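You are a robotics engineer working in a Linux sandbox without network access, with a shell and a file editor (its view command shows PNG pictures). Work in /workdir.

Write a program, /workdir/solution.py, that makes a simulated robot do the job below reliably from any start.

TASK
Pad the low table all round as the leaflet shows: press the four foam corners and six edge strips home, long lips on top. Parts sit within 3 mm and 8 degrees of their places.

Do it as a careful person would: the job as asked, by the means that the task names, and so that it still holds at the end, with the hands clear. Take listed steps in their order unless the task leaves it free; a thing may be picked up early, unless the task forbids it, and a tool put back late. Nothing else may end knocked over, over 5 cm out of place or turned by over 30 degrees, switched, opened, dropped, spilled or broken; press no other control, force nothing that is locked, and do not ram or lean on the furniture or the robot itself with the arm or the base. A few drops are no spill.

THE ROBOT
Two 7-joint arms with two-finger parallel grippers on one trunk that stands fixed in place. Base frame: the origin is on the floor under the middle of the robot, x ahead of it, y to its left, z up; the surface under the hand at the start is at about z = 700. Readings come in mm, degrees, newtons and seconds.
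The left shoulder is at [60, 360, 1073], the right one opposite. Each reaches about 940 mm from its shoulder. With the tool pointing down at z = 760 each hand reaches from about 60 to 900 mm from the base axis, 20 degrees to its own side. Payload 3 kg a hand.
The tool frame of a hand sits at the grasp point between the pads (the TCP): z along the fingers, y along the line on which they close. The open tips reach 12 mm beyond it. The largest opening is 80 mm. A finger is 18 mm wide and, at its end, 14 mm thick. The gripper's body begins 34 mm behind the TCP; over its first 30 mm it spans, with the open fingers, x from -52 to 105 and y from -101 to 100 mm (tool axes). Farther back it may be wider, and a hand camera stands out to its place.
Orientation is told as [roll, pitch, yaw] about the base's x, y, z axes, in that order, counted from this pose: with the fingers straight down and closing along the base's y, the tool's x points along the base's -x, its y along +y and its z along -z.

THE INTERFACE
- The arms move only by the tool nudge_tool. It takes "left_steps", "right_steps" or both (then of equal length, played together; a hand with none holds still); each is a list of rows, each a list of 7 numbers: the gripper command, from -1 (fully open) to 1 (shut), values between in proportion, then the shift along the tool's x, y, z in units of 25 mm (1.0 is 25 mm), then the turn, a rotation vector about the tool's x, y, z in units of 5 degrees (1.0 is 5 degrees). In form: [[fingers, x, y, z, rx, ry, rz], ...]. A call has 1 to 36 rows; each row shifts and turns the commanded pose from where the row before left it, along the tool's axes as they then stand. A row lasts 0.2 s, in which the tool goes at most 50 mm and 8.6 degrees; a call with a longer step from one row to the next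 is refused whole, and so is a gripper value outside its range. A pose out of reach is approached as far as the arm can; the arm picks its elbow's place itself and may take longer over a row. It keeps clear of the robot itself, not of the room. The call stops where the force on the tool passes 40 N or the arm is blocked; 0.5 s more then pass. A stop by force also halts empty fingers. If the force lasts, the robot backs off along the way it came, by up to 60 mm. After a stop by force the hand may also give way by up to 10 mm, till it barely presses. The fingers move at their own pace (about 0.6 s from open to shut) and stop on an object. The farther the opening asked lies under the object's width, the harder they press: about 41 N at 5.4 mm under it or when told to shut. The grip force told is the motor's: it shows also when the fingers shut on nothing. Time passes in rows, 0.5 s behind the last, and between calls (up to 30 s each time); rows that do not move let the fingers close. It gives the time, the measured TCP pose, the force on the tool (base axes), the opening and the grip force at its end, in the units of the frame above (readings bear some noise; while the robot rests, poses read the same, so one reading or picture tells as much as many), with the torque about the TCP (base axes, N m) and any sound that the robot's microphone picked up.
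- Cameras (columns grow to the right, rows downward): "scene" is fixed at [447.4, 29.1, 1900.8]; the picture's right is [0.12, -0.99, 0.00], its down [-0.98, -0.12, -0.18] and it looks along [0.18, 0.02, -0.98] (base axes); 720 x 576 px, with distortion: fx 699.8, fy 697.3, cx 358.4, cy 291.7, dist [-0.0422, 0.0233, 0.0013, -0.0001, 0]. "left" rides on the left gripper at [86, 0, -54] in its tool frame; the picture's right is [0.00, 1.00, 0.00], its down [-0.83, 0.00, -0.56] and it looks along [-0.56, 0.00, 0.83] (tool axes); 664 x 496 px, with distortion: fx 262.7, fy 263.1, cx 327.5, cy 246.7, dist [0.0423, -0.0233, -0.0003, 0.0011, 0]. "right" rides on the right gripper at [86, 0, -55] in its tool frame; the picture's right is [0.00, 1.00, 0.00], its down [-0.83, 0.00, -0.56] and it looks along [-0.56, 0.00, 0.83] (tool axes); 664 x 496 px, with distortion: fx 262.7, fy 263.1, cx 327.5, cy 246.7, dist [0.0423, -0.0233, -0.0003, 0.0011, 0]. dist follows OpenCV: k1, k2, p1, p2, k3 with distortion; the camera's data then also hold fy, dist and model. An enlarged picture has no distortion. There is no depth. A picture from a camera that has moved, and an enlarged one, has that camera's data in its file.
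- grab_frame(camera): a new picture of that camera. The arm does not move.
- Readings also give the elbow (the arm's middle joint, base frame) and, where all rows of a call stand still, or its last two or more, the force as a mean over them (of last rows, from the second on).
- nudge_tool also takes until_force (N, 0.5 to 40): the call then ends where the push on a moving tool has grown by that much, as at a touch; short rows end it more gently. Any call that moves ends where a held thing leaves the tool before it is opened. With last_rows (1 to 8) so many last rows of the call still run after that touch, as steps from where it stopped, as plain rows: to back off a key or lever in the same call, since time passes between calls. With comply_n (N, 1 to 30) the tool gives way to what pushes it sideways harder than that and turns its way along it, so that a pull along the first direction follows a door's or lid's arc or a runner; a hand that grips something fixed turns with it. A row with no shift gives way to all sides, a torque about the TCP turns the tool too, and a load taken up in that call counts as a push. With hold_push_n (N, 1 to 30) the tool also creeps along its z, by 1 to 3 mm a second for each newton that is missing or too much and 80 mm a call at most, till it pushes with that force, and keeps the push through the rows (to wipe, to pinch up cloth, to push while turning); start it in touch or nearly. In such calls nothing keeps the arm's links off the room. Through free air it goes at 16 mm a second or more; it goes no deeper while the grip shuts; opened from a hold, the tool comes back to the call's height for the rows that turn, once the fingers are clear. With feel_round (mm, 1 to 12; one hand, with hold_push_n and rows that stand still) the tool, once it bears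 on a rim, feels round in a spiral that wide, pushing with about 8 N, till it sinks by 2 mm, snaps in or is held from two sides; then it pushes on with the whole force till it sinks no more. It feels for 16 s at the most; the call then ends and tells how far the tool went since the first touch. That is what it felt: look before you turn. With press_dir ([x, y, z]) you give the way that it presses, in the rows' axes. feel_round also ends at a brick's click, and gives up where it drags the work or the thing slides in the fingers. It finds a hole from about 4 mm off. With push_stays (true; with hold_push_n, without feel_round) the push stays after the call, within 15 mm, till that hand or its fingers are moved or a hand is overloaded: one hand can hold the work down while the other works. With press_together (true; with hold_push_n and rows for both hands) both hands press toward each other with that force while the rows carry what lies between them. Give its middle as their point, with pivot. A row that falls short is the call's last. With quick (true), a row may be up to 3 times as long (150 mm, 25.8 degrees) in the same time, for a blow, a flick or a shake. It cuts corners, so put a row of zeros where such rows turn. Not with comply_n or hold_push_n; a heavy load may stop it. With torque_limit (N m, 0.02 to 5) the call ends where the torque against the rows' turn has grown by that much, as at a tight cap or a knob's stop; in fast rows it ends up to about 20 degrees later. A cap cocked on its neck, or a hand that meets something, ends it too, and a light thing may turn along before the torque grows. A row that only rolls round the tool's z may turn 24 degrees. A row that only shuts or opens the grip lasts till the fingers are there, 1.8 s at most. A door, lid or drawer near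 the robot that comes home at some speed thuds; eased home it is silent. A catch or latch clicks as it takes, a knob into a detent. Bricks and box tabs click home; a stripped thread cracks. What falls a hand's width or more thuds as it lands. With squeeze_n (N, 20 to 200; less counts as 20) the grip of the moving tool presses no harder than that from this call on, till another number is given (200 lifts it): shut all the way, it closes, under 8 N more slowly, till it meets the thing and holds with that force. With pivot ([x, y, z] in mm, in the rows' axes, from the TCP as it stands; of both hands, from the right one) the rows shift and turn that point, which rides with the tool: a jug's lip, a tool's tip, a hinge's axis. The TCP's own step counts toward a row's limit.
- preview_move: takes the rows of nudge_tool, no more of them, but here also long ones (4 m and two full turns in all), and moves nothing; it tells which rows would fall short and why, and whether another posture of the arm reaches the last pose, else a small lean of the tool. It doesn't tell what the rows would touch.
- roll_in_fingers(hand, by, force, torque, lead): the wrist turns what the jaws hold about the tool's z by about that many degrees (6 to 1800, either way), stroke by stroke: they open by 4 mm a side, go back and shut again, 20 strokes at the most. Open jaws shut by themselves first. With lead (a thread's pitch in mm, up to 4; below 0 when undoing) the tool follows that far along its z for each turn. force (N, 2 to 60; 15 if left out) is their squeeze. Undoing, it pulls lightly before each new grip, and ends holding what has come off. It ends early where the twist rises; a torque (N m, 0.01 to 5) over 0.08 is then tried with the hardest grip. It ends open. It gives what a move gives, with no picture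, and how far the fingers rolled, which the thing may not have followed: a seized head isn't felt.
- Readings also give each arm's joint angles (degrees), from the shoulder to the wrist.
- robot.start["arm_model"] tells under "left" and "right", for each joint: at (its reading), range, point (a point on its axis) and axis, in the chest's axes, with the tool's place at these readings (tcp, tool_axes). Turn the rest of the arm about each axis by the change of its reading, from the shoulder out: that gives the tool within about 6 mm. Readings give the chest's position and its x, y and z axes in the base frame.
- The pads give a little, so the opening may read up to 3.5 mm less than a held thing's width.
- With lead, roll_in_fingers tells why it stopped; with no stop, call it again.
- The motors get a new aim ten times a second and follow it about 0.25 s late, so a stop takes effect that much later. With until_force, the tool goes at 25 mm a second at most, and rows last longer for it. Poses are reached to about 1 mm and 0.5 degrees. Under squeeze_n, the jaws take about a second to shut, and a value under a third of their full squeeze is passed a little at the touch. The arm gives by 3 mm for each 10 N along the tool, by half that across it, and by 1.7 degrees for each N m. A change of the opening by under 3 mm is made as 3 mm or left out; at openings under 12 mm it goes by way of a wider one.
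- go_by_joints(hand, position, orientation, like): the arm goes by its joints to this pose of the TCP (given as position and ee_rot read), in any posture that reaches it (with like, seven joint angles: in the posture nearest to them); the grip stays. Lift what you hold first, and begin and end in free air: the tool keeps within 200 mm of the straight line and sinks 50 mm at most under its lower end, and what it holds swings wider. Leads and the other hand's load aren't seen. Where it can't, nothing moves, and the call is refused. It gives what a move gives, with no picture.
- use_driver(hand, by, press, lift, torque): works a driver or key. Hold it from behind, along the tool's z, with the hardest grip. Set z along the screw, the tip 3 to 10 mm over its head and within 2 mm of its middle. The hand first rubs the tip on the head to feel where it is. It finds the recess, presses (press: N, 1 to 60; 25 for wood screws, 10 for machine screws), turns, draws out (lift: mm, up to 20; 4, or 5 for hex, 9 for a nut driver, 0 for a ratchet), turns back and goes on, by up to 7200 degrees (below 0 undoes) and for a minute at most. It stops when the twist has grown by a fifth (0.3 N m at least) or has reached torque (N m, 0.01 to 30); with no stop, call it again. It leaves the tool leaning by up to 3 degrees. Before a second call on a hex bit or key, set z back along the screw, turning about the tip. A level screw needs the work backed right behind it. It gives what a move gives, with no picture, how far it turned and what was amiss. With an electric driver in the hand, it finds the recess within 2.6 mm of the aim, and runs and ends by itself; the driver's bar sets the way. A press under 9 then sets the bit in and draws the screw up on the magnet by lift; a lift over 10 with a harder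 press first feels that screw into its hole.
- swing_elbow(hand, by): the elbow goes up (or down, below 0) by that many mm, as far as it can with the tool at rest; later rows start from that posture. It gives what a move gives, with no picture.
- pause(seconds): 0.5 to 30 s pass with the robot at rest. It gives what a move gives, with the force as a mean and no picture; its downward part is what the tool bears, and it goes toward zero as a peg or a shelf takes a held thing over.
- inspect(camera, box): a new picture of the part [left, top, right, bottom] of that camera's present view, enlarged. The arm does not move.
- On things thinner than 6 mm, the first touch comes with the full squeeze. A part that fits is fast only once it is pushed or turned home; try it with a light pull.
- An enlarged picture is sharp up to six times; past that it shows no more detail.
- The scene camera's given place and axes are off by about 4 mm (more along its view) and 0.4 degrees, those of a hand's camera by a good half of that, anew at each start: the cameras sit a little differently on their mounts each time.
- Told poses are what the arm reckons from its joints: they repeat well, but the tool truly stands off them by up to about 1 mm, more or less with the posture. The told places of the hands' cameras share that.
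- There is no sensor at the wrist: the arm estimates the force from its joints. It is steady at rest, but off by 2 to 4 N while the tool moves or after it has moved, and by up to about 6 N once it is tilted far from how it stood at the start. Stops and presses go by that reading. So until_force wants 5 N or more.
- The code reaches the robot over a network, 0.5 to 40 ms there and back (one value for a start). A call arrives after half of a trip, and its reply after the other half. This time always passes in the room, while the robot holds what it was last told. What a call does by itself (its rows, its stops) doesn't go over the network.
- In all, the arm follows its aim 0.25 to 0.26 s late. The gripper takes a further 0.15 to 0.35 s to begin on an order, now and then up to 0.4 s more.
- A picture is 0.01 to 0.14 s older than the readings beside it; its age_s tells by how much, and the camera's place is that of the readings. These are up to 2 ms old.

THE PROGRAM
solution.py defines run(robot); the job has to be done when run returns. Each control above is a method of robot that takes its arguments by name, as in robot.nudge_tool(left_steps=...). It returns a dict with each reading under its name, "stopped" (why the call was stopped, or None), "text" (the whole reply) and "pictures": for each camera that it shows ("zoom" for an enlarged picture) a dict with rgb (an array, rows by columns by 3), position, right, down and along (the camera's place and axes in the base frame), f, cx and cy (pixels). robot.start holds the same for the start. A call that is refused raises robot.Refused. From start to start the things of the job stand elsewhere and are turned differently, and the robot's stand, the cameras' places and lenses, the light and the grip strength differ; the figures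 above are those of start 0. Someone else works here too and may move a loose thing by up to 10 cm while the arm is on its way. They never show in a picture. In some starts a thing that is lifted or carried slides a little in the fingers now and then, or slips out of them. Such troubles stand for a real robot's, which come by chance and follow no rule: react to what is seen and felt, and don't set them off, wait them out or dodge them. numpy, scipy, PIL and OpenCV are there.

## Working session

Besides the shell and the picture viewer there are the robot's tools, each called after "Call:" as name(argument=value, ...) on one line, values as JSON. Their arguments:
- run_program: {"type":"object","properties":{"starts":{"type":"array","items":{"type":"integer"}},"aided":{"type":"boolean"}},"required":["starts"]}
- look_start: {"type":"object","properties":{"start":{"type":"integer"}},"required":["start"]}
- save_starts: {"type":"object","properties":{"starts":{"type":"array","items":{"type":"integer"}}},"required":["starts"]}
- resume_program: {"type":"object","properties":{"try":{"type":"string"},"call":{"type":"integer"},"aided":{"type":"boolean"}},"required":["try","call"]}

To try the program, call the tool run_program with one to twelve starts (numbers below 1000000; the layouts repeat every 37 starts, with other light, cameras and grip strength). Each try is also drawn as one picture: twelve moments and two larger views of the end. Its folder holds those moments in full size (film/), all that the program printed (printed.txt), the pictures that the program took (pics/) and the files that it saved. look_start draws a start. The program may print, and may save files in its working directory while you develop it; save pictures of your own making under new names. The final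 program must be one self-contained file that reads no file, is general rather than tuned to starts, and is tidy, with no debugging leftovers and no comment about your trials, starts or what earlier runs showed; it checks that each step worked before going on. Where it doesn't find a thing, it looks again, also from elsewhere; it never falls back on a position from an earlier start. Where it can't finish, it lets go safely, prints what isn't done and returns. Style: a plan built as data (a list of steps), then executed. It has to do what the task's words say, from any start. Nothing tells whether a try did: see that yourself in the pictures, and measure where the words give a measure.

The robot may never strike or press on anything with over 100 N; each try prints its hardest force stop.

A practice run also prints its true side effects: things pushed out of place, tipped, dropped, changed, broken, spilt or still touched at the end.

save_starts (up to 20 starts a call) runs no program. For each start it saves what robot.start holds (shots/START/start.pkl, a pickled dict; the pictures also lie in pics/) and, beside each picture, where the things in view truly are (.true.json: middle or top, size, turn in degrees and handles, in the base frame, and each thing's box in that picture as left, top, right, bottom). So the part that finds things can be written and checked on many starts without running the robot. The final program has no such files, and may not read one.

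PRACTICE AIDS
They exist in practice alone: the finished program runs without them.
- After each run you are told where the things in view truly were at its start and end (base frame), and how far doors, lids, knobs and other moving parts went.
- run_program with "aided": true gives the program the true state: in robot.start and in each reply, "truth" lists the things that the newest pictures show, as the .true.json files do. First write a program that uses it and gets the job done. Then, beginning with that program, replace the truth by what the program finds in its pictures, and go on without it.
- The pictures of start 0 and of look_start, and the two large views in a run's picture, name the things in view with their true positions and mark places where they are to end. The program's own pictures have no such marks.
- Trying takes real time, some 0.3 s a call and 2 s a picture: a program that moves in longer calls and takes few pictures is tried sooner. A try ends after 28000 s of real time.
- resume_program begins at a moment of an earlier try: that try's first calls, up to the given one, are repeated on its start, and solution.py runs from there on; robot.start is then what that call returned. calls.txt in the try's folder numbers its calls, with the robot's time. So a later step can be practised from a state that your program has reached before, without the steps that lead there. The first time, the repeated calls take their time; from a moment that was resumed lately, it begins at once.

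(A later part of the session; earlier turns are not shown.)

```bash
cd /workdir; cat src/e_sight.py src/ee_search.py src/f_routes.py
```

```text
# ---------------------------------------------------------------- seeing

PINK = np.array([0.29, 0.03])  # the foam's log red/green and log green/blue
FINGER = Solid(box_points((-9.5, -0.5, -8), (9.5, 15, 10), 99),
               np.vstack([box_points((-10, 4, -8), (10, 16, -5), 99), box_points((-11, 8, -36), (11, 28, -22), 99)]))
PALM = Solid(box_points((-14, -104, -70), (14, 104, -34), 999))


@dataclass(eq=False)
class Camera:
    """What has been learned about a camera: how its mount is off, and its colour cast."""
    pose: np.ndarray = field(default_factory=shift)
    cast: np.ndarray = field(default_factory=lambda: np.zeros(2))


class View:
    """A picture without distortion, and where the robot was when it was taken."""

    def __init__(self, picture, camera, hands, owner):
        self.camera, self.owner = camera, owner
        self.focal = np.array([picture["f"], picture.get("fy", picture["f"])])
        self.centre = np.array([picture["cx"], picture["cy"]])
        matrix = np.r_[np.c_[np.diag(self.focal), self.centre], [[0, 0, 1]]]
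        self.size = np.array(picture["rgb"].shape[1::-1])
        maps = cv2.initUndistortRectifyMap(matrix, np.array(picture["dist"]), None, matrix, self.size, cv2.CV_32FC1)
        self.rgb = cv2.remap(np.float32(picture["rgb"]), *maps, cv2.INTER_LINEAR, borderMode=cv2.BORDER_REPLICATE)
        self.told = shift(*picture["position"])
        self.told[:3, :3] = Rotation.from_matrix(np.c_[picture["right"], picture["down"], picture["along"]]).as_matrix()
        self.tools = {hand: hand.pose for hand in hands}
        self.openings = {hand: hand.opening for hand in hands}
        self.widths = {hand: hand.opening + 2 + 0.1 * hand.read("gripper_force") for hand in hands}
        self.beads = np.vstack([np.c_[hand.arm.spheres(hand.joints)[0], hand.arm.beads[:, 3]]
                                for hand in hands if hand is not owner])
        self.classify()

    def chroma(self):
        logs = np.log(cv2.GaussianBlur(self.rgb, (0, 0), 0.7) + 4)
        return logs[..., :2] - logs[..., 1:]

    def learn_cast(self):
        """Takes the camera's colour cast from the bright foam in this picture."""
        chroma, bright = self.chroma(), self.rgb[..., 0]
        foam = (chroma[..., 0] - chroma[..., 1] > 0.13) & (chroma[..., 0] > 0.16) & (bright > 70)
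        foam = cv2.erode(np.uint8(foam), np.ones((5, 5))) > 0
        if foam.sum() > 400:
            self.camera.cast = np.median(chroma[foam & (bright > np.median(bright[foam]))], axis=0) - PINK
            self.classify()

    def classify(self):
        """How much each pixel, from 0 to 1, has the foam's and the table's colour."""
        gains = np.float32(np.exp([-self.camera.cast[0], 0, self.camera.cast[1]]))
        red, green, blue = np.moveaxis(cv2.GaussianBlur(self.rgb, (0, 0), 0.8) * gains, 2, 0)
        pink = red - green - 0.8 * np.maximum(green - blue, 0)
        foam = pink[pink > 0.12 * green + 5]
        pink /= 0.8 * np.median(foam) if len(foam) > 200 else 0.2 * green.mean() + 4
        overexposed = self.rgb[..., 0] > 243
        for _ in range(12):
            pink = np.where(overexposed, cv2.dilate(pink, np.ones((5, 5))), pink)
        yellow = np.minimum(green - blue - 0.8 * np.maximum(red - green, 0), 4 * (red - green) + 0.2 * green) / (0.2 * green + 6)
        shaded_yellow = np.minimum(np.log((green + 4) / (blue + 4)) - 0.36, np.log((red + 4) / (green + 4))) / 0.16
        self.colours = {"pink": np.clip(pink, 0, 1), "yellow": np.clip(np.maximum(yellow, shaded_yellow), 0, 1)}

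    @property
    def pose(self):
        return self.told @ self.camera.pose

    def frame_of(self, thing):
        """Where the thing was, in the camera's frame."""
        if thing.carrier in self.tools:
            squash = np.diag([1, min(1, self.widths[thing.carrier] / thing.width), 1, 1])
            return inverse(self.pose) @ self.tools[thing.carrier] @ squash @ thing.pose
        return inverse(self.pose) @ thing.place

    def pixels(self, points):
        """Where points of the camera's frame show."""
        return self.centre + self.focal * points[..., :2] / np.maximum(points[..., 2:], 1)

    def rays(self, pixels):
        return np.c_[(pixels - self.centre) / self.focal, np.ones(len(pixels))]

    def inside(self, pixels, margin=10):
        return ((pixels > margin) & (pixels < self.size - 1 - margin)).all(axis=-1)

    def read(self, image, pixels):
        grid = np.float32(pixels).reshape(len(pixels), -1, 2)
        values = [cv2.remap(image, grid[k:k + 30000], None, cv2.INTER_LINEAR) for k in range(0, len(grid), 30000)]
        return np.concatenate(values).reshape(pixels.shape[:-1] + image.shape[2:])

    def robot_depth(self, rays):
        """How far along each ray the robot itself gets in the way."""
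        centres = apply(inverse(self.pose), self.beads[:, :3])
        along = unit(rays) @ centres.T
        covered = ((centres ** 2).sum(axis=1) - along ** 2 < (self.beads[:, 3] + 8) ** 2) & (along > 0)
        depth = np.where(covered, along - self.beads[:, 3], np.inf).min(axis=1) / np.linalg.norm(rays, axis=1)
        if self.owner:
            tool, half = inverse(self.pose) @ self.tools[self.owner], self.openings[self.owner] / 2
            for solid, frame in ((PALM, tool), (FINGER, tool @ shift(y=half)),
                                 (FINGER, tool @ turn("z", 180) @ shift(y=half))):
                depth = np.minimum(depth, cast(solid, frame, rays)[0])
        return depth

    def render(self, pixels, things):
        """For each pixel: the depth, the number of the thing that shows (-1 for none) and its normal."""
        rays = self.rays(pixels)
        hits = [cast(thing.solid, self.frame_of(thing), rays) for thing in things]
        depths, normals = map(np.array, zip(*hits))
        first, each = depths.argmin(axis=0), np.arange(len(rays))
        return depths[first, each], np.where(np.isfinite(depths[first, each]), first, -1), normals[first, each]

    def outline(self, thing, things):
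        """Points of the thing where its colour should end in this picture, and the way across that edge."""
        frame = self.frame_of(thing)
        edges, outward = thing.solid.outline(np.linalg.inv(frame)[:3, 3])
        marks = np.cumsum(np.linalg.norm(edges[:, 1] - edges[:, 0], axis=1))
        along = np.arange(0.5, marks[-1], 3.0 if thing.kind == "table" else 2.0)
        edge = np.searchsorted(marks, along)
        way = unit(edges[edge, 1] - edges[edge, 0])
        points = edges[edge, 1] - way * (marks[edge] - along)[:, None]
        seen = apply(frame, points)
        pixels = self.pixels(seen)
        across = unit(self.pixels(apply(frame, points + 0.1 * way)) - pixels) @ [[0, 1], [-1, 0]]
        across *= np.sign(((self.pixels(apply(frame, points + 0.1 * outward[edge])) - pixels) * across).sum(axis=1))[:, None]
        keep = np.flatnonzero((seen[:, 2] > 15) & self.inside(pixels, 12))
        keep = keep[np.unique((pixels[keep] // 4) @ (1, 999), return_index=True)[1]]
        if len(keep):
            probes = np.vstack([pixels[keep] + offset * across[keep] for offset in (-3, -0.7, 1, 3.5)])
            depth, shown, _ = self.render(probes, things)
            shown = shown.reshape(4, -1)
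            alike = np.array([other.colour == thing.colour for other in things] + [False])
            front = depth.reshape(4, -1)[2:] > seen[keep, 2] - 15
            free = self.robot_depth(self.rays(probes)).reshape(4, -1) > seen[keep, 2] + 25
            keep = keep[(shown[:2] == things.index(thing)).all(axis=0) & ~alike[shown[2:]].any(axis=0)
                        & front.all(axis=0) & free.all(axis=0)]
        return points[keep], across[keep]

    def find_edges(self, pixels, across, colour, reach):
        """How far across each pixel the colour really ends, and whether it was found to end."""
        steps = np.arange(-reach - 3, reach + 4)
        line = self.read(self.colours[colour], pixels[:, None] + steps[:, None] * across[:, None])
        sums = line[:, :-2] + line[:, 1:-1] + line[:, 2:]
        fall = (sums[:, :-4] - sums[:, 4:]) / 3
        best = (fall * np.exp(-0.5 * (steps[3:-3] / (1.5 * reach)) ** 2)).argmax(axis=1)
        offset = steps[3:-3][best].astype(float)
        fall, before = fall[np.arange(len(best)), best], sums[np.arange(len(best)), best] / 3
        found = (fall > np.maximum(0.5 * before, 0.25)) & self.inside(pixels + offset[:, None] * across)
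        for span in (3.0, 2.0):
            fine = offset[:, None] + np.linspace(-span, span, 13)
            line = self.read(self.rgb, pixels[:, None] + fine[..., None] * across[:, None]) ** 1.6
            change = (np.diff(line, axis=1) ** 2).sum(axis=2) + 1e-6
            offset = (change * (fine[:, 1:] + fine[:, :-1]) / 2).sum(axis=1) / change.sum(axis=1)
        return offset, found


def cast(solid, frame, rays):
    back = np.linalg.inv(frame)
    depth, normals = solid.hit(back[:3, 3], rays @ back[:3, :3].T)
    return depth, normals @ frame[:3, :3].T


def pixel_slope(view, seen, across):
    """How many pixels each point goes across its edge for a millimetre along each of the camera's axes."""
    slope = across * view.focal / seen[:, 2:]
    return np.c_[slope, -(slope * seen[:, :2]).sum(axis=1) / seen[:, 2]]


def match_edges(view, thing, things, reach):
    """Points of the thing's outline, and for each the line in the picture on which it should lie."""
    points, across = view.outline(thing, things)
    if not len(points):
        return points, across, np.zeros(0), 0
    pixels = view.pixels(apply(view.frame_of(thing), points))
    offset, found = view.find_edges(pixels, across, thing.colour, reach)
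    return points[found], across[found], ((pixels * across).sum(axis=1) + offset)[found], len(points)


def fit(doubts, views, things, reaches=(12, 6, 3, 2)):
    """Moves things and camera mounts until the outlines lie on the pictures' edges.

    doubts gives, for each that may move, how far it may be off along and about its own axes.
    Returns the share of the outlines that then fit, and how many points that are.
    """
    free = list(doubts)
    first = [item.pose for item in free]
    weights = np.concatenate([1 / np.r_[doubt[:3], np.radians(doubt[3:])] for doubt in doubts.values()])
    moving = [thing for thing in things if thing.colour and (thing in doubts or thing.carrier in doubts)]
    for reach in reaches:
        matches = [(view, thing, *match_edges(view, thing, things, reach)) for view in views for thing in moving]
        for _ in range(3):
            rows = [np.diag(weights)]
            errors = [weights * np.concatenate([untwist(inverse(a) @ item.pose) for a, item in zip(first, free)])]
            good = 0
            for view, thing, points, across, lines, _ in matches:
                seen = apply(view.frame_of(thing), points)
                error = (view.pixels(seen) * across).sum(axis=1) - lines
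                slope = pixel_slope(view, seen, across)
                row = np.zeros((len(points), len(weights)))
                for k, item in enumerate(free):
                    if item in (thing, thing.carrier, view.camera):
                        frame, sign = (shift(), -1) if item is view.camera else (view.frame_of(item), 1)
                        local = sign * slope @ frame[:3, :3]
                        row[:, 6 * k:6 * k + 6] = np.c_[local, np.cross(apply(inverse(frame), seen), local)]
                trust = 0.5 / np.sqrt(1 + (3 * error / reach) ** 2)
                rows.append(row * trust[:, None])
                errors.append(error * trust)
                good += int((np.abs(error) < np.maximum(1.2, 0.7 * view.focal[0] / seen[:, 2])).sum())
            step = np.linalg.lstsq(np.vstack(rows), -np.concatenate(errors), rcond=None)[0]
            for k, item in enumerate(free):
                item.pose = item.pose @ twist(step[6 * k:6 * k + 6])
    return good / max(sum(match[-1] for match in matches), 1), good


# Straight pieces of the outline of a wide open finger, on the face that the camera sees (tool y, z).
FINGER_OUTLINE = [((44.0, 9.2), (52.5, 9.2)), ((54.5, 7.0), (54.5, -4.5)), ((56.8, -8.4), (66.0, -21.4))]


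def align_camera(view):
    """Finds where a hand's camera sits from the open fingers against the table's top; tells whether they fit."""
    ends = np.array([[(9.0, side * y, z) for y, z in line] for line in FINGER_OUTLINE for side in (1, -1)])
    points = np.linspace(ends[:, 0], ends[:, 1], 10).reshape(-1, 3)
    inward = np.cross(np.tile(unit(ends[:, 1] - ends[:, 0]), (10, 1)), (1, 0, 0)) * np.sign(points[:, 1:2])
    for reach in (18, 18, 8, 3, 2):
        tool = inverse(view.pose) @ view.tools[view.owner]
        seen = apply(tool, points)
        pixels = view.pixels(seen)
        along = unit(view.pixels(apply(tool, points + 0.1 * np.cross(inward, (1, 0, 0)))) - pixels)
        across = along @ [[0, 1], [-1, 0]]
        across *= np.sign(((view.pixels(apply(tool, points + 0.1 * inward)) - pixels) * across).sum(axis=1))[:, None]
        offset, found = view.find_edges(pixels, across, "yellow", reach)
        slope = pixel_slope(view, seen, across)
        step = least_squares(lambda x: np.r_[(slope @ x + offset)[found], x / 20], np.zeros(3), loss="soft_l1").x
        view.camera.pose = view.camera.pose @ shift(*step)
    return (found & (np.abs(offset) < 1)).mean() > 0.7


# ---------------------------------------------------------------- searching

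CELL = 4.0
CELLS = np.stack(np.meshgrid(np.arange(220, 1040, CELL), np.arange(-680, 760, CELL), indexing="ij"), axis=-1)


def from_above(views, colour, level, things):
    """A map of a level plane: 1 where the pictures show the colour, -1 where they do not, 0 where it is hidden."""
    cells = np.c_[CELLS.reshape(-1, 2), np.full(CELLS[..., 0].size, level)]
    votes, voters = np.zeros(len(cells)), np.zeros(len(cells))
    for view in views:
        seen = apply(inverse(view.pose), cells)
        pixels = view.pixels(seen)
        shown = np.flatnonzero(view.inside(pixels) & (seen[:, 2] > 50))
        shown = shown[view.robot_depth(view.rays(pixels[shown])) > seen[shown, 2]]
        if things:
            shown = shown[view.render(pixels[shown], things)[0] > seen[shown, 2] + 20]
        weight = 1 / seen[shown, 2] ** 2
        votes[shown] += weight * (2 * view.read(view.colours[colour], pixels[shown]) - 1)
        voters[shown] += weight
    return np.float32(votes / np.maximum(voters, 1e-12)).reshape(CELLS.shape[:2])


def matches(chart, solid, level):
    """The places on the map where the solid's outline from above fits, the best first."""
    size = int(np.linalg.norm(solid.high) / CELL) + 7
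    cells = CELL * np.mgrid[-size:size + 1, -size:size + 1].reshape(2, -1).T
    yaws = np.arange(0, 360, 240 / size)
    scores = []
    for yaw in yaws:
        depth = cast(solid, shift(z=1e4) @ turn("z", yaw), np.c_[cells / 1e4, np.ones(len(cells))])[0]
        inside = np.float32(np.isfinite(depth)).reshape(2 * size + 1, -1)
        around = cv2.dilate(inside, np.ones((11, 11))) - cv2.dilate(inside, np.ones((5, 5)))
        scores.append(cv2.filter2D(chart, -1, 0.6 * inside / inside.sum() - 0.4 * around / around.sum()))
    yaws, scores = yaws[np.argmax(scores, axis=0)], np.max(scores, axis=0)
    while scores.max() > 0.4:
        spot = np.unravel_index(scores.argmax(), scores.shape)
        yield shift(*CELLS[spot], level) @ turn("z", yaws[spot])
        scores[np.linalg.norm(CELLS - CELLS[spot], axis=2) < 32] = 0


# ---------------------------------------------------------------- keeping clear

def spread_over(poses, points):
    """The points of a frame at each of its poses."""
    poses = np.asarray(poses).reshape(-1, 4, 4)
    return np.einsum("nij,pj->npi", poses[:, :3, :3], points) + poses[:, None, :3, 3]


def apply_each(poses, point):
    return spread_over(poses, [point])[:, 0]


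def room_for(points, things, radii=0.0):
    """For each row of points, the least distance to any of the things."""
    room = np.full(len(points), 1e3)
    for thing in things:
        room = np.minimum(room, (thing.solid.distance(apply(inverse(thing.place), points)) - radii).min(axis=1))
    return room


def room_for_arm(arm, poses, joints, things):
    """The least distance of the gripper's body and of the arm's links from the things."""
    links = arm.beads[:, 3] > 45
    return np.minimum(room_for(spread_over(poses, HAND_SHELL), things),
                      room_for(arm.spheres(joints)[:, links], things, arm.beads[links, 3]))


def room_between(arm, joints, other, other_joints):
    """The least distance between two arms, for each pair of their postures."""
    theirs = other.spheres(other_joints)
    radii = arm.beads[:, 3, None] + np.tile(other.beads[:, 3], len(theirs))
    return np.array([(cdist(mine, theirs.reshape(-1, 3)) - radii).min(axis=0).reshape(len(theirs), -1).min(axis=1)
                     for mine in arm.spheres(joints)])


def swing(start, goal, long_way):
    """Poses from start to goal, turning about the upright either way round."""
    first, last = heading(start[:3, 1]), heading(goal[:3, 1])
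    yaw = wrap(last - first)
    yaw -= 360 * np.sign(yaw) * long_way
    unturned = shift(*goal[:3, 3]) @ turn("z", -yaw) @ shift(*-goal[:3, 3]) @ goal
    length, angle = gap(start, unturned)
    count = int(np.ceil(max(length / 40, (abs(yaw) + angle) / 8, 1)))
    way = [between(start, unturned, (k + 1) / count) for k in range(count)]
    for k, pose in enumerate(way):
        pose[:3, :3] = turn("z", yaw * (k + 1) / count)[:3, :3] @ pose[:3, :3]
    return way


def follow(arm, way, joints):
    """The postures along a way, or None where the arm cannot follow it."""
    postures = []
    for pose in way:
        joints, there = arm.solve(pose, joints, rounds=6, elbow_up=0)
        if not there[0] or arm.slack(joints)[0] < 3:
            return None
        postures.append(joints[0])
    return np.array(postures)


def routes(arm, start, goal, cruise):
    """Ways up from the start, across and down to the goal, the plainest first."""
    side = arm.points[0] * (1, 0.9, 1) + (430, 0, 0)
    for extra, detour in ((0, False), (-40, False), (90, False), (0, True), (200, False), (120, True)):
        up, over = (raised(pose, max(cruise + extra - pose[2, 3], 0)) for pose in (start, goal))
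        for long_way in (False, True):
            across = swing(up, over, long_way)
            if detour:
                middle = across[len(across) // 2]
                middle = shift(*(side - middle[:3, 3]) * (1, 1, 0)) @ middle
                across = swing(up, middle, False) + swing(middle, over, False)
            yield divide([start, up], 35, 8) + across + divide([over, goal], 35, 8)


def plan_route(hand, goal, cruise, things):
    """A way to the goal that keeps the arm and its load off the things and the other arm, or None."""
    other = hand.body.other(hand)
    held = [thing for thing in things if thing.carrier is hand]
    others = [thing for thing in things if thing.carrier is not hand]
    load = np.vstack([finger_shell(hand.asked)] + [apply(thing.pose, thing.solid.points) for thing in held])
    for way in routes(hand.arm, hand.pose, goal, cruise):
        poses = [hand.pose] + way
        joints = follow(hand.arm, poses, hand.joints)
        if joints is not None:
            rooms = (room_between(hand.arm, joints, other.arm, other.joints)[:, 0],
                     room_for_arm(hand.arm, poses, joints, others), room_for(spread_over(poses, load), others))
            if all(room.min() > min(20, room[0] - 4, room[-1] - 4) for room in rooms) and rooms[0][-1] > 8:
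                return way
    return None
```

```bash
cd /workdir; cat src/g_grips.py src/h_choices.py src/i_room.py
```

```text
# ---------------------------------------------------------------- grips and seats

BEST_LEAN = {"strip": 20, "corner": 9}
SQUEEZE = {"strip": 7.5, "corner": 12.0}  # how far the fingers squash the foam


@dataclass(eq=False)
class Grip:
    pose: np.ndarray  # of the tool, in the guard's frame
    width: float
    cost: float


def grip_on(kind, lean, rake, flip, leg=1, tip=7.0):
    """A grip from above whose finger on the open side stays over the table's top.

    A strip is taken across, a corner between the end of one leg and the back of the other.  The hand
    leans outwards, so that the pads face each other through the foam, and may be raked sideways.
    """
    frame = shift() if kind == "strip" else shift(CORNER_TIP) @ turn("z", 45 * leg) @ shift(y=-20 * leg)
    tool = turn("y", -lean) @ turn("x", -rake * flip) @ turn("z", 90 * flip) @ FINGERS_DOWN
    across = turn("y", -lean)[:3, 0]
    points = apply(inverse(frame), SOLIDS[kind].points)
    back, front = (points @ across).min(), (points @ across).max()
    width = front - back
    tool = shift(*across * (back + front) / 2) @ tool
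    fingers = apply(tool, finger_shell(width - 6.5))
    lowest = fingers[fingers @ across > (back + front) / 2, 2].min()
    tool = shift(*turn("y", -lean)[:3, 2] * (tip - lowest) / np.cos(np.radians(lean))) @ tool
    poorly_seen = flip != leg if kind == "corner" else 0.5 * (rake > 0)
    return Grip(frame @ tool, width, (rake / 30) ** 2 + ((lean - BEST_LEAN[kind]) / 15) ** 2 + poorly_seen)


GRIPS = {"strip": [grip_on("strip", lean, rake, flip, tip=6.3)
                   for lean in (13, 20, 28) for rake in (-15, 0, 15, 30) for flip in (1, -1)],
         "corner": [grip_on("corner", 9, rake, flip, leg)
                    for rake in (-10, 0, 15, 30) for flip in (1, -1) for leg in (1, -1)]}


@dataclass(eq=False)
class Block:
    pose: np.ndarray  # of the tool, in the table's frame
    outward: np.ndarray
    opening: float
    cost: float

    def at(self, table, out=0.0, up=0.0):
        return table.pose @ shift(*out * self.outward + up * UP) @ self.pose


@dataclass(eq=False)
class Seat:
    name: str
    kind: str
    pose: np.ndarray  # of the guard, in the table's frame
    earlier: list = None
    blocks: list = None

    def at(self, table, out=0.0, up=0.0):
        return table.pose @ self.pose @ shift(-out, 0, up)


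def table_with(table, seats):
    """The table and its legs, with guards on these seats."""
    return [table, Thing("legs", shift(), table), *(Thing(seat.kind, seat.pose, table) for seat in seats)]


def blocks_for(seat):
    """Ways to set the fingers just behind the edge, or astride the corner, across from a seat."""
    things = table_with(Thing("table", shift()), seat.earlier)
    if seat.kind == "corner":
        across = turn("z", 180) @ seat.pose
        options = itertools.product([30], [0], range(-24, 37, 12), [0], (0, 180))
    else:
        across = seat.pose @ shift(-2 * seat.pose[:3, 3] @ seat.pose[:3, 0]) @ turn("z", 180)
        options = [*itertools.product([50], (0, -35, 35), (-20, -5, 10, 25), [0], (0, 180)),
                   *itertools.product([0], [0], [10], range(-30, 31, 15), (90, -90))]
    blocks = []
    for opening, aside, lean, rake, yaw in options:
        finger = [(x, opening / 2 + y, z) for x in (-9, 9) for z in range(-20, 13) for y in (0, max(14, 9.2 - 0.8 * z))]
        fingers = np.array([finger, np.multiply(finger, (1, -1, 1))])
        pose = across @ shift(-60, aside, -1) @ turn("y", -lean) @ turn("x", rake) @ turn("z", yaw) @ FINGERS_DOWN
        for _ in range(8):
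            room = room_for(apply(pose, fingers), things) - 1.2
            pose = shift(*room.min() * across[:3, 0]) @ pose
        if room.max() < 1 or not opening:
            cost = (lean / 30) ** 2 + (rake / 35) ** 2 + (aside / 45) ** 2 + 0.4 * (not opening)
            blocks.append(Block(pose, -across[:3, 0], opening, cost))
    return blocks


def leaflet():
    """The seats in the leaflet's order."""
    x, y = TOP_SIZE[:2] / 2 - 6.0
    inset = -CORNER_TIP / np.sqrt(2) - FOAM / 2
    ends = (("one", 1), ("the other", -1))

    def corners(title, side):
        return [Seat(f"{name} corner of the {title} long side", "corner",
                     shift(end * (x - inset), side * (y - inset)) @ turn("z", heading((-end, -side))))
                for name, end in ends]

    def long_strips(title, side):
        return [Seat(f"{name} strip of the {title} long side", "strip",
                     shift(end * (STRIP_LENGTH / 2 + 0.4), side * y) @ turn("z", -90 * side)) for name, end in ends]

    short_strips = [Seat(f"the strip of {name} short side", "strip", shift(end * x) @ turn("z", 90 + 90 * end))
                    for name, end in ends]
    seats = (corners("first", -1) + long_strips("first", -1) + corners("second", 1) + short_strips
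             + long_strips("second", 1))
    for number, seat in enumerate(seats):
        seat.earlier = seats[:number]
        seat.blocks = blocks_for(seat)
    return seats


# ---------------------------------------------------------------- choosing

OUTSIDE = {"strip": 40.0, "corner": 34.0}  # how far from its seat a guard comes down to the table's height
HOVER = 80.0
OUT_OF_QUESTION = 1e3
NEAREST_FOOT = 365.0  # no foot of the table is set down nearer to the robot, where the bench ends


def ease(hand, poses, things, opening=None):
    """Postures for these tool poses, and how awkward or tight each is."""
    poses = np.asarray(poses).reshape(-1, 4, 4)
    joints, cost = np.zeros((len(poses), 7)), np.full(len(poses), np.inf)
    near = np.linalg.norm(apply_each(poses, (0, 0, -207)) - hand.arm.points[0], axis=1) < 830
    if near.any():
        joints[near], cost[near] = hand.arm.reach(poses[near])
    near = np.isfinite(cost)
    if near.any():
        room = room_for_arm(hand.arm, poses[near], joints[near], things)
        if opening is not None:
            room = np.minimum(room, 10 + room_for(spread_over(poses[near], finger_shell(opening)), things))
        cost[near] += np.where(room < 5, np.inf, (np.maximum(16 - room, 0) / 10) ** 2)
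    return joints, cost


def backdrop_poses(hand, table):
    """Tool poses in which the hand's camera sees the open fingers against the table's top, the easiest first."""
    options = list(itertools.product((-60, 0, 60), (-30, 0, 30), range(-90, 91, 15), (28, 12)))
    poses = np.array([shift(*apply(table.pose, (x, y, 0))) @ turn("z", yaw) @ turn("y", pitch) @ FINGERS_DOWN
                      @ shift(68, 0, -43) for x, y, yaw, pitch in options])
    rims = [(0, y, z) for y in (-70, 70) for z in (-22, 14)]
    eyes, rims = np.split(spread_over(inverse(table.pose) @ poses, [(86, 0, -54), *rims]), [1], axis=1)
    behind = eyes + (rims - eyes) * eyes[..., 2:] / (eyes - rims)[..., 2:]
    beyond = np.maximum(np.abs(behind[..., :2]) - TOP_SIZE[:2] / 2, 0).sum(axis=(1, 2))
    cost = ease(hand, poses, [table], 80)[1] + (beyond / 40) ** 2
    cost += [(np.hypot(x, y) / 300) ** 2 + (yaw / 300) ** 2 for x, y, yaw, _ in options]
    return [poses[k] for k in np.argsort(cost) if np.isfinite(cost[k])]


def rate_blocks(worker, postures, seat, table, others):
    """For each posture of the working arm, how hard it is for the other hand to take up each of the seat's blocks."""
    hand = worker.body.other(worker)
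    poses = [block.at(table, *stop) for stop in ((0, 0), (8, HOVER)) for block in seat.blocks]
    joints, cost = ease(hand, poses, table_with(table, seat.earlier) + others)
    usable = np.tile(np.isfinite(cost).reshape(2, -1).all(axis=0), 2)
    room = np.zeros((len(postures), len(cost)))
    if usable.any():
        room[:, usable] = room_between(worker.arm, postures, hand.arm, joints[usable])
    cost = cost + np.where(room < 14, np.inf, (np.maximum(65 - room, 0) / 28) ** 2)
    return cost.reshape(len(postures), 2, -1).max(axis=1) + [block.cost for block in seat.blocks]


def rate_seat(hand, seat, table, others, blocked=True):
    """For each grip, how hard it is to bring a guard to this seat while the other hand backs the table up."""
    stops = [seat.at(table, *stop) for stop in ((0, 0), (OUTSIDE[seat.kind], 0), (OUTSIDE[seat.kind], HOVER))]
    poses = [stop @ grip.pose for stop in stops for grip in GRIPS[seat.kind]]
    joints, cost = ease(hand, poses, table_with(table, seat.earlier) + others)
    cost = cost.reshape(len(stops), -1).max(axis=0)
    usable = np.flatnonzero(np.isfinite(cost))
    if blocked and len(usable):
        postures = joints.reshape(len(stops), -1, 7)[::2, usable].reshape(-1, 7)
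        blocks = rate_blocks(hand, postures, seat, table, others).reshape(2, len(usable), -1)
        cost[usable] += blocks.max(axis=0).min(axis=1) / 2
    return cost


def rate_pick(hand, guard, things):
    """For each grip, how hard it is to take this guard from where it lies."""
    grips = GRIPS[guard.kind]
    things = [thing for thing in things if thing is not guard] + [floor_under(guard)]
    poses = [raised(guard.pose @ grip.pose, height) for grip in grips for height in (0, 45, 90, 135)]
    cost = ease(hand, poses, things, min(80, grips[0].width + 14))[1].reshape(len(grips), -1).max(axis=1)
    return cost + [grip.cost for grip in grips]


def floor_under(guard):
    return Thing("floor", shift(z=apply(guard.pose, guard.solid.points)[:, 2].min()))


def share_out(hands, seats, guards, table, others, picks):
    """Gives each seat a guard, a hand and a grip so that all of them go as easily as may be.

    picks(seat, hand, guard) rates the grips on a guard.  Returns (cost, hand, guard, grip) for each seat.
    """
    options = {}
    for seat, hand in itertools.product(seats, hands):
        at_seat = rate_seat(hand, seat, table, others)
        for guard in guards:
            if guard.kind == seat.kind:
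                cost = np.minimum(at_seat + picks(seat, hand, guard), OUT_OF_QUESTION)
                option = cost.min(), hand, guard, GRIPS[guard.kind][cost.argmin()]
                options[seat, guard] = min(option, options.get((seat, guard), option), key=lambda each: each[0])
    nothing = (OUT_OF_QUESTION, None, None, None)
    costs = [[options.get((seat, guard), nothing)[0] for guard in guards] for seat in seats]
    given = dict(zip(*linear_sum_assignment(np.reshape(costs, (len(seats), len(guards))))))
    return [options.get((seat, guards[given[k]]), nothing) if k in given else nothing for k, seat in enumerate(seats)]


def bearing_poses(table, padded):
    """Poses of the left and the right hand in which the table's top rests between their slanted fingers."""
    quarter = max(range(4), key=lambda k: (table @ turn("z", 90 * k))[1, 0])
    rim = shift(8.5, 0, -9.6) if padded else shift(-3.5, 0, -TOP_SIZE[2] / 2)
    hand = shift(TOP_SIZE[quarter % 2] / 2) @ rim @ turn("y", 25) @ turn("z", 180) @ FINGERS_DOWN @ shift(9, 0, 2)
    return [table @ turn("z", 90 * quarter + half_turn) @ hand for half_turn in (0, 180)]


def moved(pose, by, yaw):
    return shift(*(pose[:3, 3] + by)) @ turn("z", yaw) @ shift(*-pose[:3, 3]) @ pose


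def out_of_place(pose, home):
    return np.linalg.norm((pose - home)[:2, 3]) > 45 or abs(wrap(heading(pose[:, 0]) - heading(home[:, 0]))) > 27


def best_work_place(hands, seats, guards, table, fixtures):
    """The pose nearest to the table's own in which all its seats are within easy reach."""
    def bother(move):
        length, yaw = np.hypot(*move[:2]), move[2]
        return 0.3 * any(move) + 0.4 * (length > 45) + (length / 250) ** 2 + (yaw / 70) ** 2

    sides = [guard.pose[1, 3] for guard in guards]
    off_centre = 0.4 * (min(sides) + max(sides)) - table.pose[1, 3]
    moves = itertools.product((0, -35, -65, -95, -125, -155), {0, off_centre * (abs(off_centre) > 25)}, (0, 12, -12, 23, -23))
    best = np.inf, table.pose
    for move in sorted(moves, key=bother):
        if bother(move) >= best[0]:
            break
        there = Thing("table", moved(table.pose, (*move[:2], 0), move[2]))
        things = table_with(there, seats[-1].earlier) + fixtures
        total = bother(move)
        if any(move):
            crowded = any(room_for(spread_over(guard.pose, guard.solid.points), things)[0] < 25 for guard in guards)
            if crowded or apply(there.pose, SOLIDS["legs"].points)[:, 0].min() < NEAREST_FOOT:
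                continue
            total += sum(ease(hand, pose, [])[1][0] / 4 for hand, pose in zip(hands, bearing_poses(there.pose, False)))
        far = max((seat for seat in seats if seat.kind == "strip"), key=lambda seat: seat.at(there)[0, 3])
        if total + min(rate_seat(hand, far, there, fixtures, blocked=False).min() for hand in hands) - 0.9 >= best[0]:
            continue
        picks = {(hand, guard): rate_pick(hand, guard, things) for hand in hands for guard in guards}
        costs = [cost for cost, *_ in share_out(hands, seats, guards, there, fixtures, lambda _, *pair: picks[pair])]
        total += np.linalg.norm(np.maximum(np.subtract(costs, 1.0), 0))
        best = min(best, (total, there.pose), key=lambda each: each[0])
    return best[1]


# ---------------------------------------------------------------- what the robot knows of the room

BENCH = 700.0
WANTED = {"strip": 6, "corner": 4}
# The ways in which a guard can lie, the upright one first.
RESTS = {kind: [turn("z", yaw) @ turn("y", roll) for roll in rolls for yaw in (0, 180)]
         for kind, rolls in (("strip", (0, 62, -90)), ("corner", (0, 180)))}


class Room:
    def __init__(self, body):
        self.body = body
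        self.cameras = {hand: Camera() for hand in body.hands}
        self.table = None
        self.guards = []
        self.fixtures = []

    @property
    def things(self):
        return [self.table, Thing("legs", shift(), self.table), *self.fixtures, *self.guards] if self.table else []

    def carried_by(self, carrier):
        return [guard for guard in self.guards if guard.carrier is carrier]

    def missing(self, kind):
        return WANTED[kind] - sum(guard.kind == kind for guard in self.guards)

    def look(self, hand):
        picture = self.body.call("grab_frame", camera=hand.name)["pictures"][hand.name]
        return View(picture, self.cameras[hand], self.body.hands, hand)

    def refit(self, thing, views, doubt, reaches=(12, 6, 3, 2)):
        """Corrects the thing's pose by the pictures; leaves it and tells so if they do not show it there."""
        before = thing.pose
        share, count = fit({thing: doubt}, views, self.things, reaches)
        if share < 0.5 or count < 20:
            thing.pose = before
            return False
        return True

    def find_table(self, views):
        known = self.table is not None
        self.table = self.table or Thing("table", shift(z=BENCH + TABLE_HEIGHT))
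        if known and self.refit(self.table, views, (10, 10, 5, 3, 3, 5), (20, 10, 5, 3, 2)):
            return True
        before = self.table.pose
        chart = from_above(views, "yellow", before[2, 3], [])
        for pose in itertools.islice(matches(chart, self.table.solid, before[2, 3]), 3):
            self.table.pose = pose @ turn("z", 180 * (pose[:3, 0] @ before[:3, 0] < 0))
            if self.refit(self.table, views, (30, 30, 20, 8, 8, 8), (25, 12, 6, 3, 2)):
                return True
        self.table.pose = before
        self.table = self.table if known else None
        return False

    def find_guards(self, views):
        """Looks for the missing guards round the table's feet and on its top."""
        top = self.table.pose[2, 3] + TOP_SIZE[2] / 2
        for ground, kind in itertools.product((top - TABLE_HEIGHT + 4, top), WANTED):
            if self.missing(kind):
                chart = from_above(views, "pink", ground + FOAM / 2, self.things)
                for pose in matches(chart, SOLIDS[kind], ground + FOAM / 2):
                    over_top = (np.abs(apply(inverse(self.table.pose), pose[:3, 3])[:2]) < TOP_SIZE[:2] / 2).all()
                    if self.missing(kind) and (over_top or ground < top):
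                        self.identify(kind, pose, views, 0.25)

    def identify(self, kind, pose, views, upright_bias):
        """Tries each way of lying at this place, and takes the guard on if one of them fits."""
        level = shift(*pose[:3, 3]) @ turn("z", heading(pose[:, 1]) - 90)
        best, found = 0.0, None
        for rest in RESTS[kind]:
            guard = Thing(kind, level @ rest)
            share, count = fit({guard: (12, 12, 12, 4, 4, 12)}, views, self.things + [guard], (8, 4, 2))
            alone = room_for(spread_over(guard.pose, 0.7 * guard.solid.points), self.guards)[0] > 0
            score = share + upright_bias * (rest[2, 2] > 0.99)
            if score > max(best, 0.62 + upright_bias) and count >= 25 and alone:
                best, found = score, guard
        if found:
            self.guards.append(found)
        return found

    def keep_off_leaflet(self):
        """The leaflet leans back from just behind the guards, between their two groups."""
        x, y, z = np.array([guard.pose[:3, 3] for guard in self.guards]).T
        self.fixtures = [Thing("leaflet", shift(x.max() + 80, (y.min() + y.max()) / 2, np.median(z) - FOAM / 2))]
```

```bash
cd /workdir; cat hook.py res.py x2.py off.py; ls runs | tail
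```

```text
# ---- dev hooks
import pickle, traceback
np.set_printoptions(precision=1, suppress=True, linewidth=220)
LOG = open('log.txt', 'w'); REC = []; JOB = []
def log(*a): print(*[np.round(x, 2) if isinstance(x, (float, np.floating)) else x for x in a], file=LOG, flush=True)
def six(p):
    t = untwist(p); return np.r_[t[:3], np.degrees(t[3:])]
def nameof(c): return None if c is None else getattr(c, 'name', 'table')
def truth_of(b, thing):
    c = [t for t in b.reading.get('truth', []) if thing.kind in t['name'] and 'size' in t and ('foam' in t['name'] or thing.kind == 'table')]
    if not c: return ''
    p = apply(thing.place, (0, 0, -67.2) if thing.kind == 'table' else (0, 0, 0))
    t = min(c, key=lambda t: np.linalg.norm(t['centre'] - p))
    yaw = heading(thing.place[:, 1 if thing.kind != 'table' else 0])
    return f"err {(p - t['centre']) @ thing.place[:3, :3]} dyaw {(yaw - t['yaw'] + 90) % 180 - 90:.1f} tilt {np.degrees(np.arccos(thing.place[2, 2])):.1f}/{t['tilt']}"
_call = Body.call
def call(self, control, **k):
    self.n = getattr(self, 'n', 0) + 1
    r = _call(self, control, **k)
    heard = [l for l in r['text'].splitlines() if l.startswith('heard')]
    if control == 'go_by_joints': log(f'    #{self.n} by joints', np.array(r[k['hand'] + '_joint angles']), r['time'])
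    if r['stopped'] or heard: log(f'    #{self.n}', (r['stopped'] or '')[:110], heard, r['left_ft_force'], r['right_ft_force'])
    return r
Body.call = call
_look = Room.look
def look(self, hand):
    v = _look(self, hand); v.n = self.body.n
    REC.append(dict(n=v.n, hand=hand.name, reading={k: x for k, x in self.body.reading.items() if k not in ('pictures', 'text')},
                    things=[(t.kind, t.pose, nameof(t.carrier), t.width) for t in self.things],
                    cams={h.name: (c.pose, c.cast) for h, c in self.cameras.items()}, asked={h.name: h.asked for h in self.body.hands}, home=JOB[0].home if JOB else None))
    return v
Room.look = look
_fit = fit; LAST = [None]; SHARES = []
def fit(*a, **k):
    LAST[0] = _fit(*a, **k); SHARES.append(LAST[0][0]); return LAST[0]
_refit = Room.refit
def refit(self, thing, views, *a, **k):
    p = thing.pose; ok = _refit(self, thing, views, *a, **k)
    log(f'  #{self.body.n} fit', thing.kind, nameof(thing.carrier), 'ok' if ok else 'FAIL', f'{LAST[0][0]:.2f} {LAST[0][1]}', 'moved', six(inverse(p) @ thing.pose), truth_of(self.body, thing),
        f'open {thing.carrier.opening:.1f} {thing.carrier.read("gripper_force"):.1f}N' if isinstance(thing.carrier, Hand) else '')
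    return ok
Room.refit = refit
def trace(name, after=None):
    f = getattr(Job, name)
    def g(self, *a, **k):
        if not JOB: JOB.append(self)
        if not after: log(f'#{getattr(self.body, "n", 0)} t={self.body.reading["time"]:.0f}', name, *[getattr(x, 'name', '') for x in a])
        try: r = f(self, *a, **k)
        except Trouble as e: log('  TROUBLE in', name, str(e)[:150]); raise
        if after: log(f'  #{self.body.n}', name, *after(self, r, *a))
        return r
    setattr(Job, name, g)
for n in ('survey', 'search', 'bring_within_reach', 'put_table_back', 'pad', 'recover', 'withdraw', 'park'): trace(n)
trace('survey', lambda j, r: [six(c.pose) for c in j.room.cameras.values()] + [len(j.loose), j.table.pose[:3, 3], truth_of(j.body, j.table)])
trace('choose', lambda j, r, s: [r[0].name, r[1].pose[:3, 3], 'grip', GRIPS[s.kind].index(r[2])])
trace('take_places', lambda j, r, g, s: ['block', s.blocks.index(j.block[1]), j.block[0].force, truth_of(j.body, j.table)])
trace('examine', lambda j, r, *a: [truth_of(j.body, r[0]), *SHARES[-len(RESTS[r[0].kind]):]])
trace('both', lambda j, r, *a: [h.force for h in j.hands] + [truth_of(j.body, j.table)])
trace('push_home', lambda j, r, h, goal, way, free: [r, 'past', (h.pose - goal)[:3, 3] @ way, 'F', h.force @ way, h.force, 'hold', j.block[0].force, 'curve', *CURVE])
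trace('rest_on_top', lambda j, r, h, goal: ['dz', (h.pose - goal)[:3, 3] @ j.table.pose[:3, 2], h.force - r])
CURVE = []; _push = Job.push_home
def push_home(self, hand, goal, way, free):
    CURVE.clear(); go = hand.go
    def g(*a, **k):
        r = go(*a, **k); CURVE.append(f'{(hand.pose - goal)[:3, 3] @ way:.0f}:{(free - hand.force) @ way:.0f}' + (f'/{hand.read("ft_torque")[2]:.1f}' if (free - hand.force) @ way > 9 else '')); return r
    hand.go = g
    try: return _push(self, hand, goal, way, free)
    finally: del hand.go
Job.push_home = push_home
_run = run
def run(robot):
    try: _run(robot)
    except Exception: log(traceback.format_exc()); raise
    finally: pickle.dump(REC, open('rec.pkl', 'wb'))
"""usage: res.py run look script  -> solution.py that restores the job's state at that look and runs script's test(job)"""
import sys, pickle, base64, subprocess, re
run, n, script = sys.argv[1], int(sys.argv[2]), sys.argv[3]
R = {r['n']: r for r in pickle.load(open(f'runs/{run}/rec.pkl', 'rb'))}
r = R[max(k for k in R if k <= n)]
first = next(iter(R.values()))['reading']
state = dict(r, reading=None, model=first['arm_model'], n=n)
def plain(x):
    import numpy as np
    if isinstance(x, np.ndarray): return ('A', x.tolist())
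    if isinstance(x, np.generic): return x.item()
    if isinstance(x, dict): return {k: plain(v) for k, v in x.items()}
    if isinstance(x, (list, tuple)): return [plain(v) for v in x]
    return x
open('restore.py', 'w').write(f'''
def unplain(x):
    if isinstance(x, tuple): return np.array(x[1])
    if isinstance(x, dict): return {{k: unplain(v) for k, v in x.items()}}
    if isinstance(x, list): return [unplain(v) for v in x]
    return x
STATE = unplain({plain(state)!r})
def restored(robot):
    robot.start['arm_model'] = STATE['model']
    job = Job(robot); room = job.room; H = {{h.name: h for h in job.hands}}; T = STATE['things']; job.body.n = STATE['n']
    JOB.append(job)
    for k, (p, c) in STATE['cams'].items(): room.cameras[H[k]].pose, room.cameras[H[k]].cast = p, c
    room.table = Thing('table', T[0][1])
    room.guards = [Thing(k, p, {{'table': room.table, **H}}.get(c), w) for k, p, c, w in T[2:] if k != 'leaflet']
    room.fixtures = [Thing(k, p) for k, p, c, w in T[2:] if k == 'leaflet']
    for g in room.carried_by(room.table): job.filled[min(job.seats, key=lambda s: gap(s.pose, g.pose)[0])] = g
    job.home = STATE.get('home', room.table.pose)
    for h in job.hands:
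        held = room.carried_by(h)
        h.asked = STATE['asked'][h.name] if 'asked' in STATE else held[0].width - 6.5 if held else h.opening
    return job
def run(robot):
    try: test(restored(robot))
    except Exception: log(traceback.format_exc()); raise
    finally: pickle.dump(REC, open('rec.pkl', 'wb'))
''')
subprocess.run(['./mk.sh', 'hook.py', 'restore.py', script])
def trial(job,hand,guard,grip,dz,squeeze):
    b=job.body; hand.asked=min(80,grip.width+14)
    hand.go(raised(guard.pose@grip.pose,35)); v=job.room.look(hand)
    if not job.room.refit(guard,[v],(8,8,.5,.5,.5,10),(25,12,6,3,2)): return False
    goal=raised(guard.pose@grip.pose,dz)
    hand.go(raised(goal,20),goal,step=6); hand.settle(goal); hand.open_to(grip.width-squeeze); b.wait(1.5)
    F=[float(hand.read('gripper_force'))]; p0=guard.pose
    guard.carrier,guard.pose,guard.width=hand,inverse(hand.pose)@guard.pose,grip.width
    hand.go(raised(goal,9),step=5); F.append(float(hand.read('gripper_force'))); up=raised(goal,9)
    for k in range(2):
        hand.go(shift(-35,0,10)@up@turn('z',8),up,step=40,degrees=8.4); F.append(float(hand.read('gripper_force')))
    log('== dz',dz,'squeeze',squeeze,'open',hand.opening,F)
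    job.room.refit(guard,[job.room.look(hand)],(3,3,3,6,6,6),(20,10,5,3,2))
    hand.go(raised(goal,.5),step=3); hand.open_to(grip.width+14); b.wait(.6); guard.carrier,guard.pose=None,p0
    return True
def test(job):
    hand=job.hands[0]; guard=min(job.loose,key=lambda g:np.linalg.norm(g.pose[:2,3]-hand.pose[:2,3])+99*(g.kind!='corner'))
    guard.pose[2,3]=732.2
    for dz,sq in ((0,6.5),(0,10),(0,15),(0,22),(1.5,10),(1.5,15),(3,15),(3,10),(1.5,6.5)):
        if not trial(job,hand,guard,GRIPS['corner'][4],dz,sq): break
    guard=min(job.loose,key=lambda g:np.linalg.norm(g.pose[:2,3]-(805,365))); grip=GRIPS['strip'][10]; guard.pose[2,3]=732.2
    hand.go(raised(hand.pose,60)); job.travel(hand,raised(guard.pose@grip.pose,60))
    for dz,sq in ((0,6.5),(0,10),(0,14),(1.5,10),(1.5,14),(3,14),(3,10),(1.5,6.5)):
        if not trial(job,hand,guard,grip,dz,sq): break
"""offline helpers"""
import json
import glob, pickle
from lib import *
from tools import sheet, load
exec(open('dev.py').read())
class FakeRobot:
    def __init__(s, start): s.start = start
def views_of(run, start=36):
    S = pickle.load(open(f'{run}/shots.pkl', 'rb'))
    files = [f for f in sorted(glob.glob(f'{run}/pics/*.png')) if 'zoom' not in f][3:]
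    b = Body(FakeRobot(pickle.load(open(f'shots/{start}/start.pkl', 'rb'))))
    cams = {n: Camera() for n in ('left', 'right', 'scene')}
    for s, f in zip(S, files):
        b.reading = s['reading']; owner = {h.name: h for h in b.hands}.get(s['cam'])
        s['view'] = View(load(f), cams[s['cam']], b.hands, owner); s['hand'] = owner
    return S, b, cams
def overlay(view, things, scale=2, robot=False, box=None):
    im = cv2.resize(np.clip(view.rgb[:, :, ::-1] * 1.3, 0, 255).astype('u1'), None, fx=scale, fy=scale, interpolation=cv2.INTER_CUBIC)
    if robot:
        g = np.mgrid[0:view.size[1], 0:view.size[0]][::-1].reshape(2, -1).T
        m = np.isfinite(view.robot_depth(view.rays(g))).reshape(view.size[::-1]).astype('u1')
        cv2.drawContours(im, [c * scale for c in cv2.findContours(m, cv2.RETR_LIST, cv2.CHAIN_APPROX_NONE)[0]], -1, (255, 255, 0), 1)
    for t in things:
        if not t.colour: continue
        pts, across = view.outline(t, things)
        if not len(pts): continue
        px = view.pixels(apply(view.frame_of(t), pts)); off, found = view.find_edges(px, across, t.colour, 3)
        for p, o, f in zip(px, off, found):
            cv2.circle(im, tuple(((p + .5) * scale * 16 - 8).astype(int)), 20, (0, 255, 0) if f and abs(o) < 1.2 else (0, 160, 255) if f else (0, 0, 255), -1, cv2.LINE_AA, 4)
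    if box: im = im[box[1] * scale:box[3] * scale, box[0] * scale:box[2] * scale]
    return im
def show6(p): 
    t = untwist(p); return np.r_[t[:3], np.degrees(t[3:])]
def layout(s):
    T={}
    for f in glob.glob(f'shots/{s}/pics/*.true.json'):
        for t in json.load(open(f))['things']: T[(t['name'],tuple(t['centre']))]=t
    T=list(T.values()); tt=near(T,'table',[600,0])
    st=np.array([t['centre'] for t in T if 'strip' in t['name']]); x0=st[:,0].min(); yl=st[:,1].max()
    G=[Thing('strip',shift(x0+72*k,y,732)) for k in range(3) for y in (yl,yl-670)]
    G+=[Thing('corner',shift(x0-94,yl+dy,732)@turn('z',135)) for dy in (-60,34,-621,-719)]
    return Thing('table',true_table(tt)),G,Body(FakeRobot(pickle.load(open(f'shots/{s}/start.pkl','rb'))))
class Rec:
    """rebuilds the room at the looks of a run"""
    def __init__(s, run):
        s.run=run; s.R={r['n']:r for r in pickle.load(open(f'{run}/rec.pkl','rb'))}
        s.b=Body(FakeRobot(next(iter(s.R.values()))['reading'])); s.room=Room(s.b); s.H={h.name:h for h in s.b.hands}
        s.F=dict(zip(s.R,sorted([f for f in glob.glob(f'{run}/pics/*.png') if 'zoom' not in f and not f.split('/')[-1].startswith('000')],key=lambda f:int(f.split('/')[-1].split('_')[0]))))
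    def view(s,n):
        r=s.R[n]; s.b.reading=r['reading']; h=s.H[r['hand']]
        for k,(p,c) in r['cams'].items(): s.room.cameras[s.H[k]].pose,s.room.cameras[s.H[k]].cast=p,c
        v=View(load(s.F[n]),s.room.cameras[h],s.b.hands,h); v.n=n; return v
    def at(s,n):
        v=s.view(n); T=s.R[n]['things']; room=s.room
        room.table=Thing('table',T[0][1]) if T else None
        room.guards=[Thing(k,p,{'table':room.table,**s.H}.get(c),w) for k,p,c,w in T[2:] if k!='leaflet']; room.fixtures=[Thing(k,p) for k,p,c,w in T[2:] if k=='leaflet']
        return v
    def guard(s,p): return min(s.room.guards,key=lambda g:np.linalg.norm(g.place[:len(p),3]-p))
    def held(s): return [g for g in s.room.guards if isinstance(g.carrier,Hand)][0]
def pinkish(v): return np.uint8(np.dstack([v.colours['pink']*0,v.colours['yellow'],v.colours['pink']])*255)
025_start4
025_start5
025_start6
025_start7
025_start8
025_start9
026_start14
026_start22
027_start10
027_start22
```

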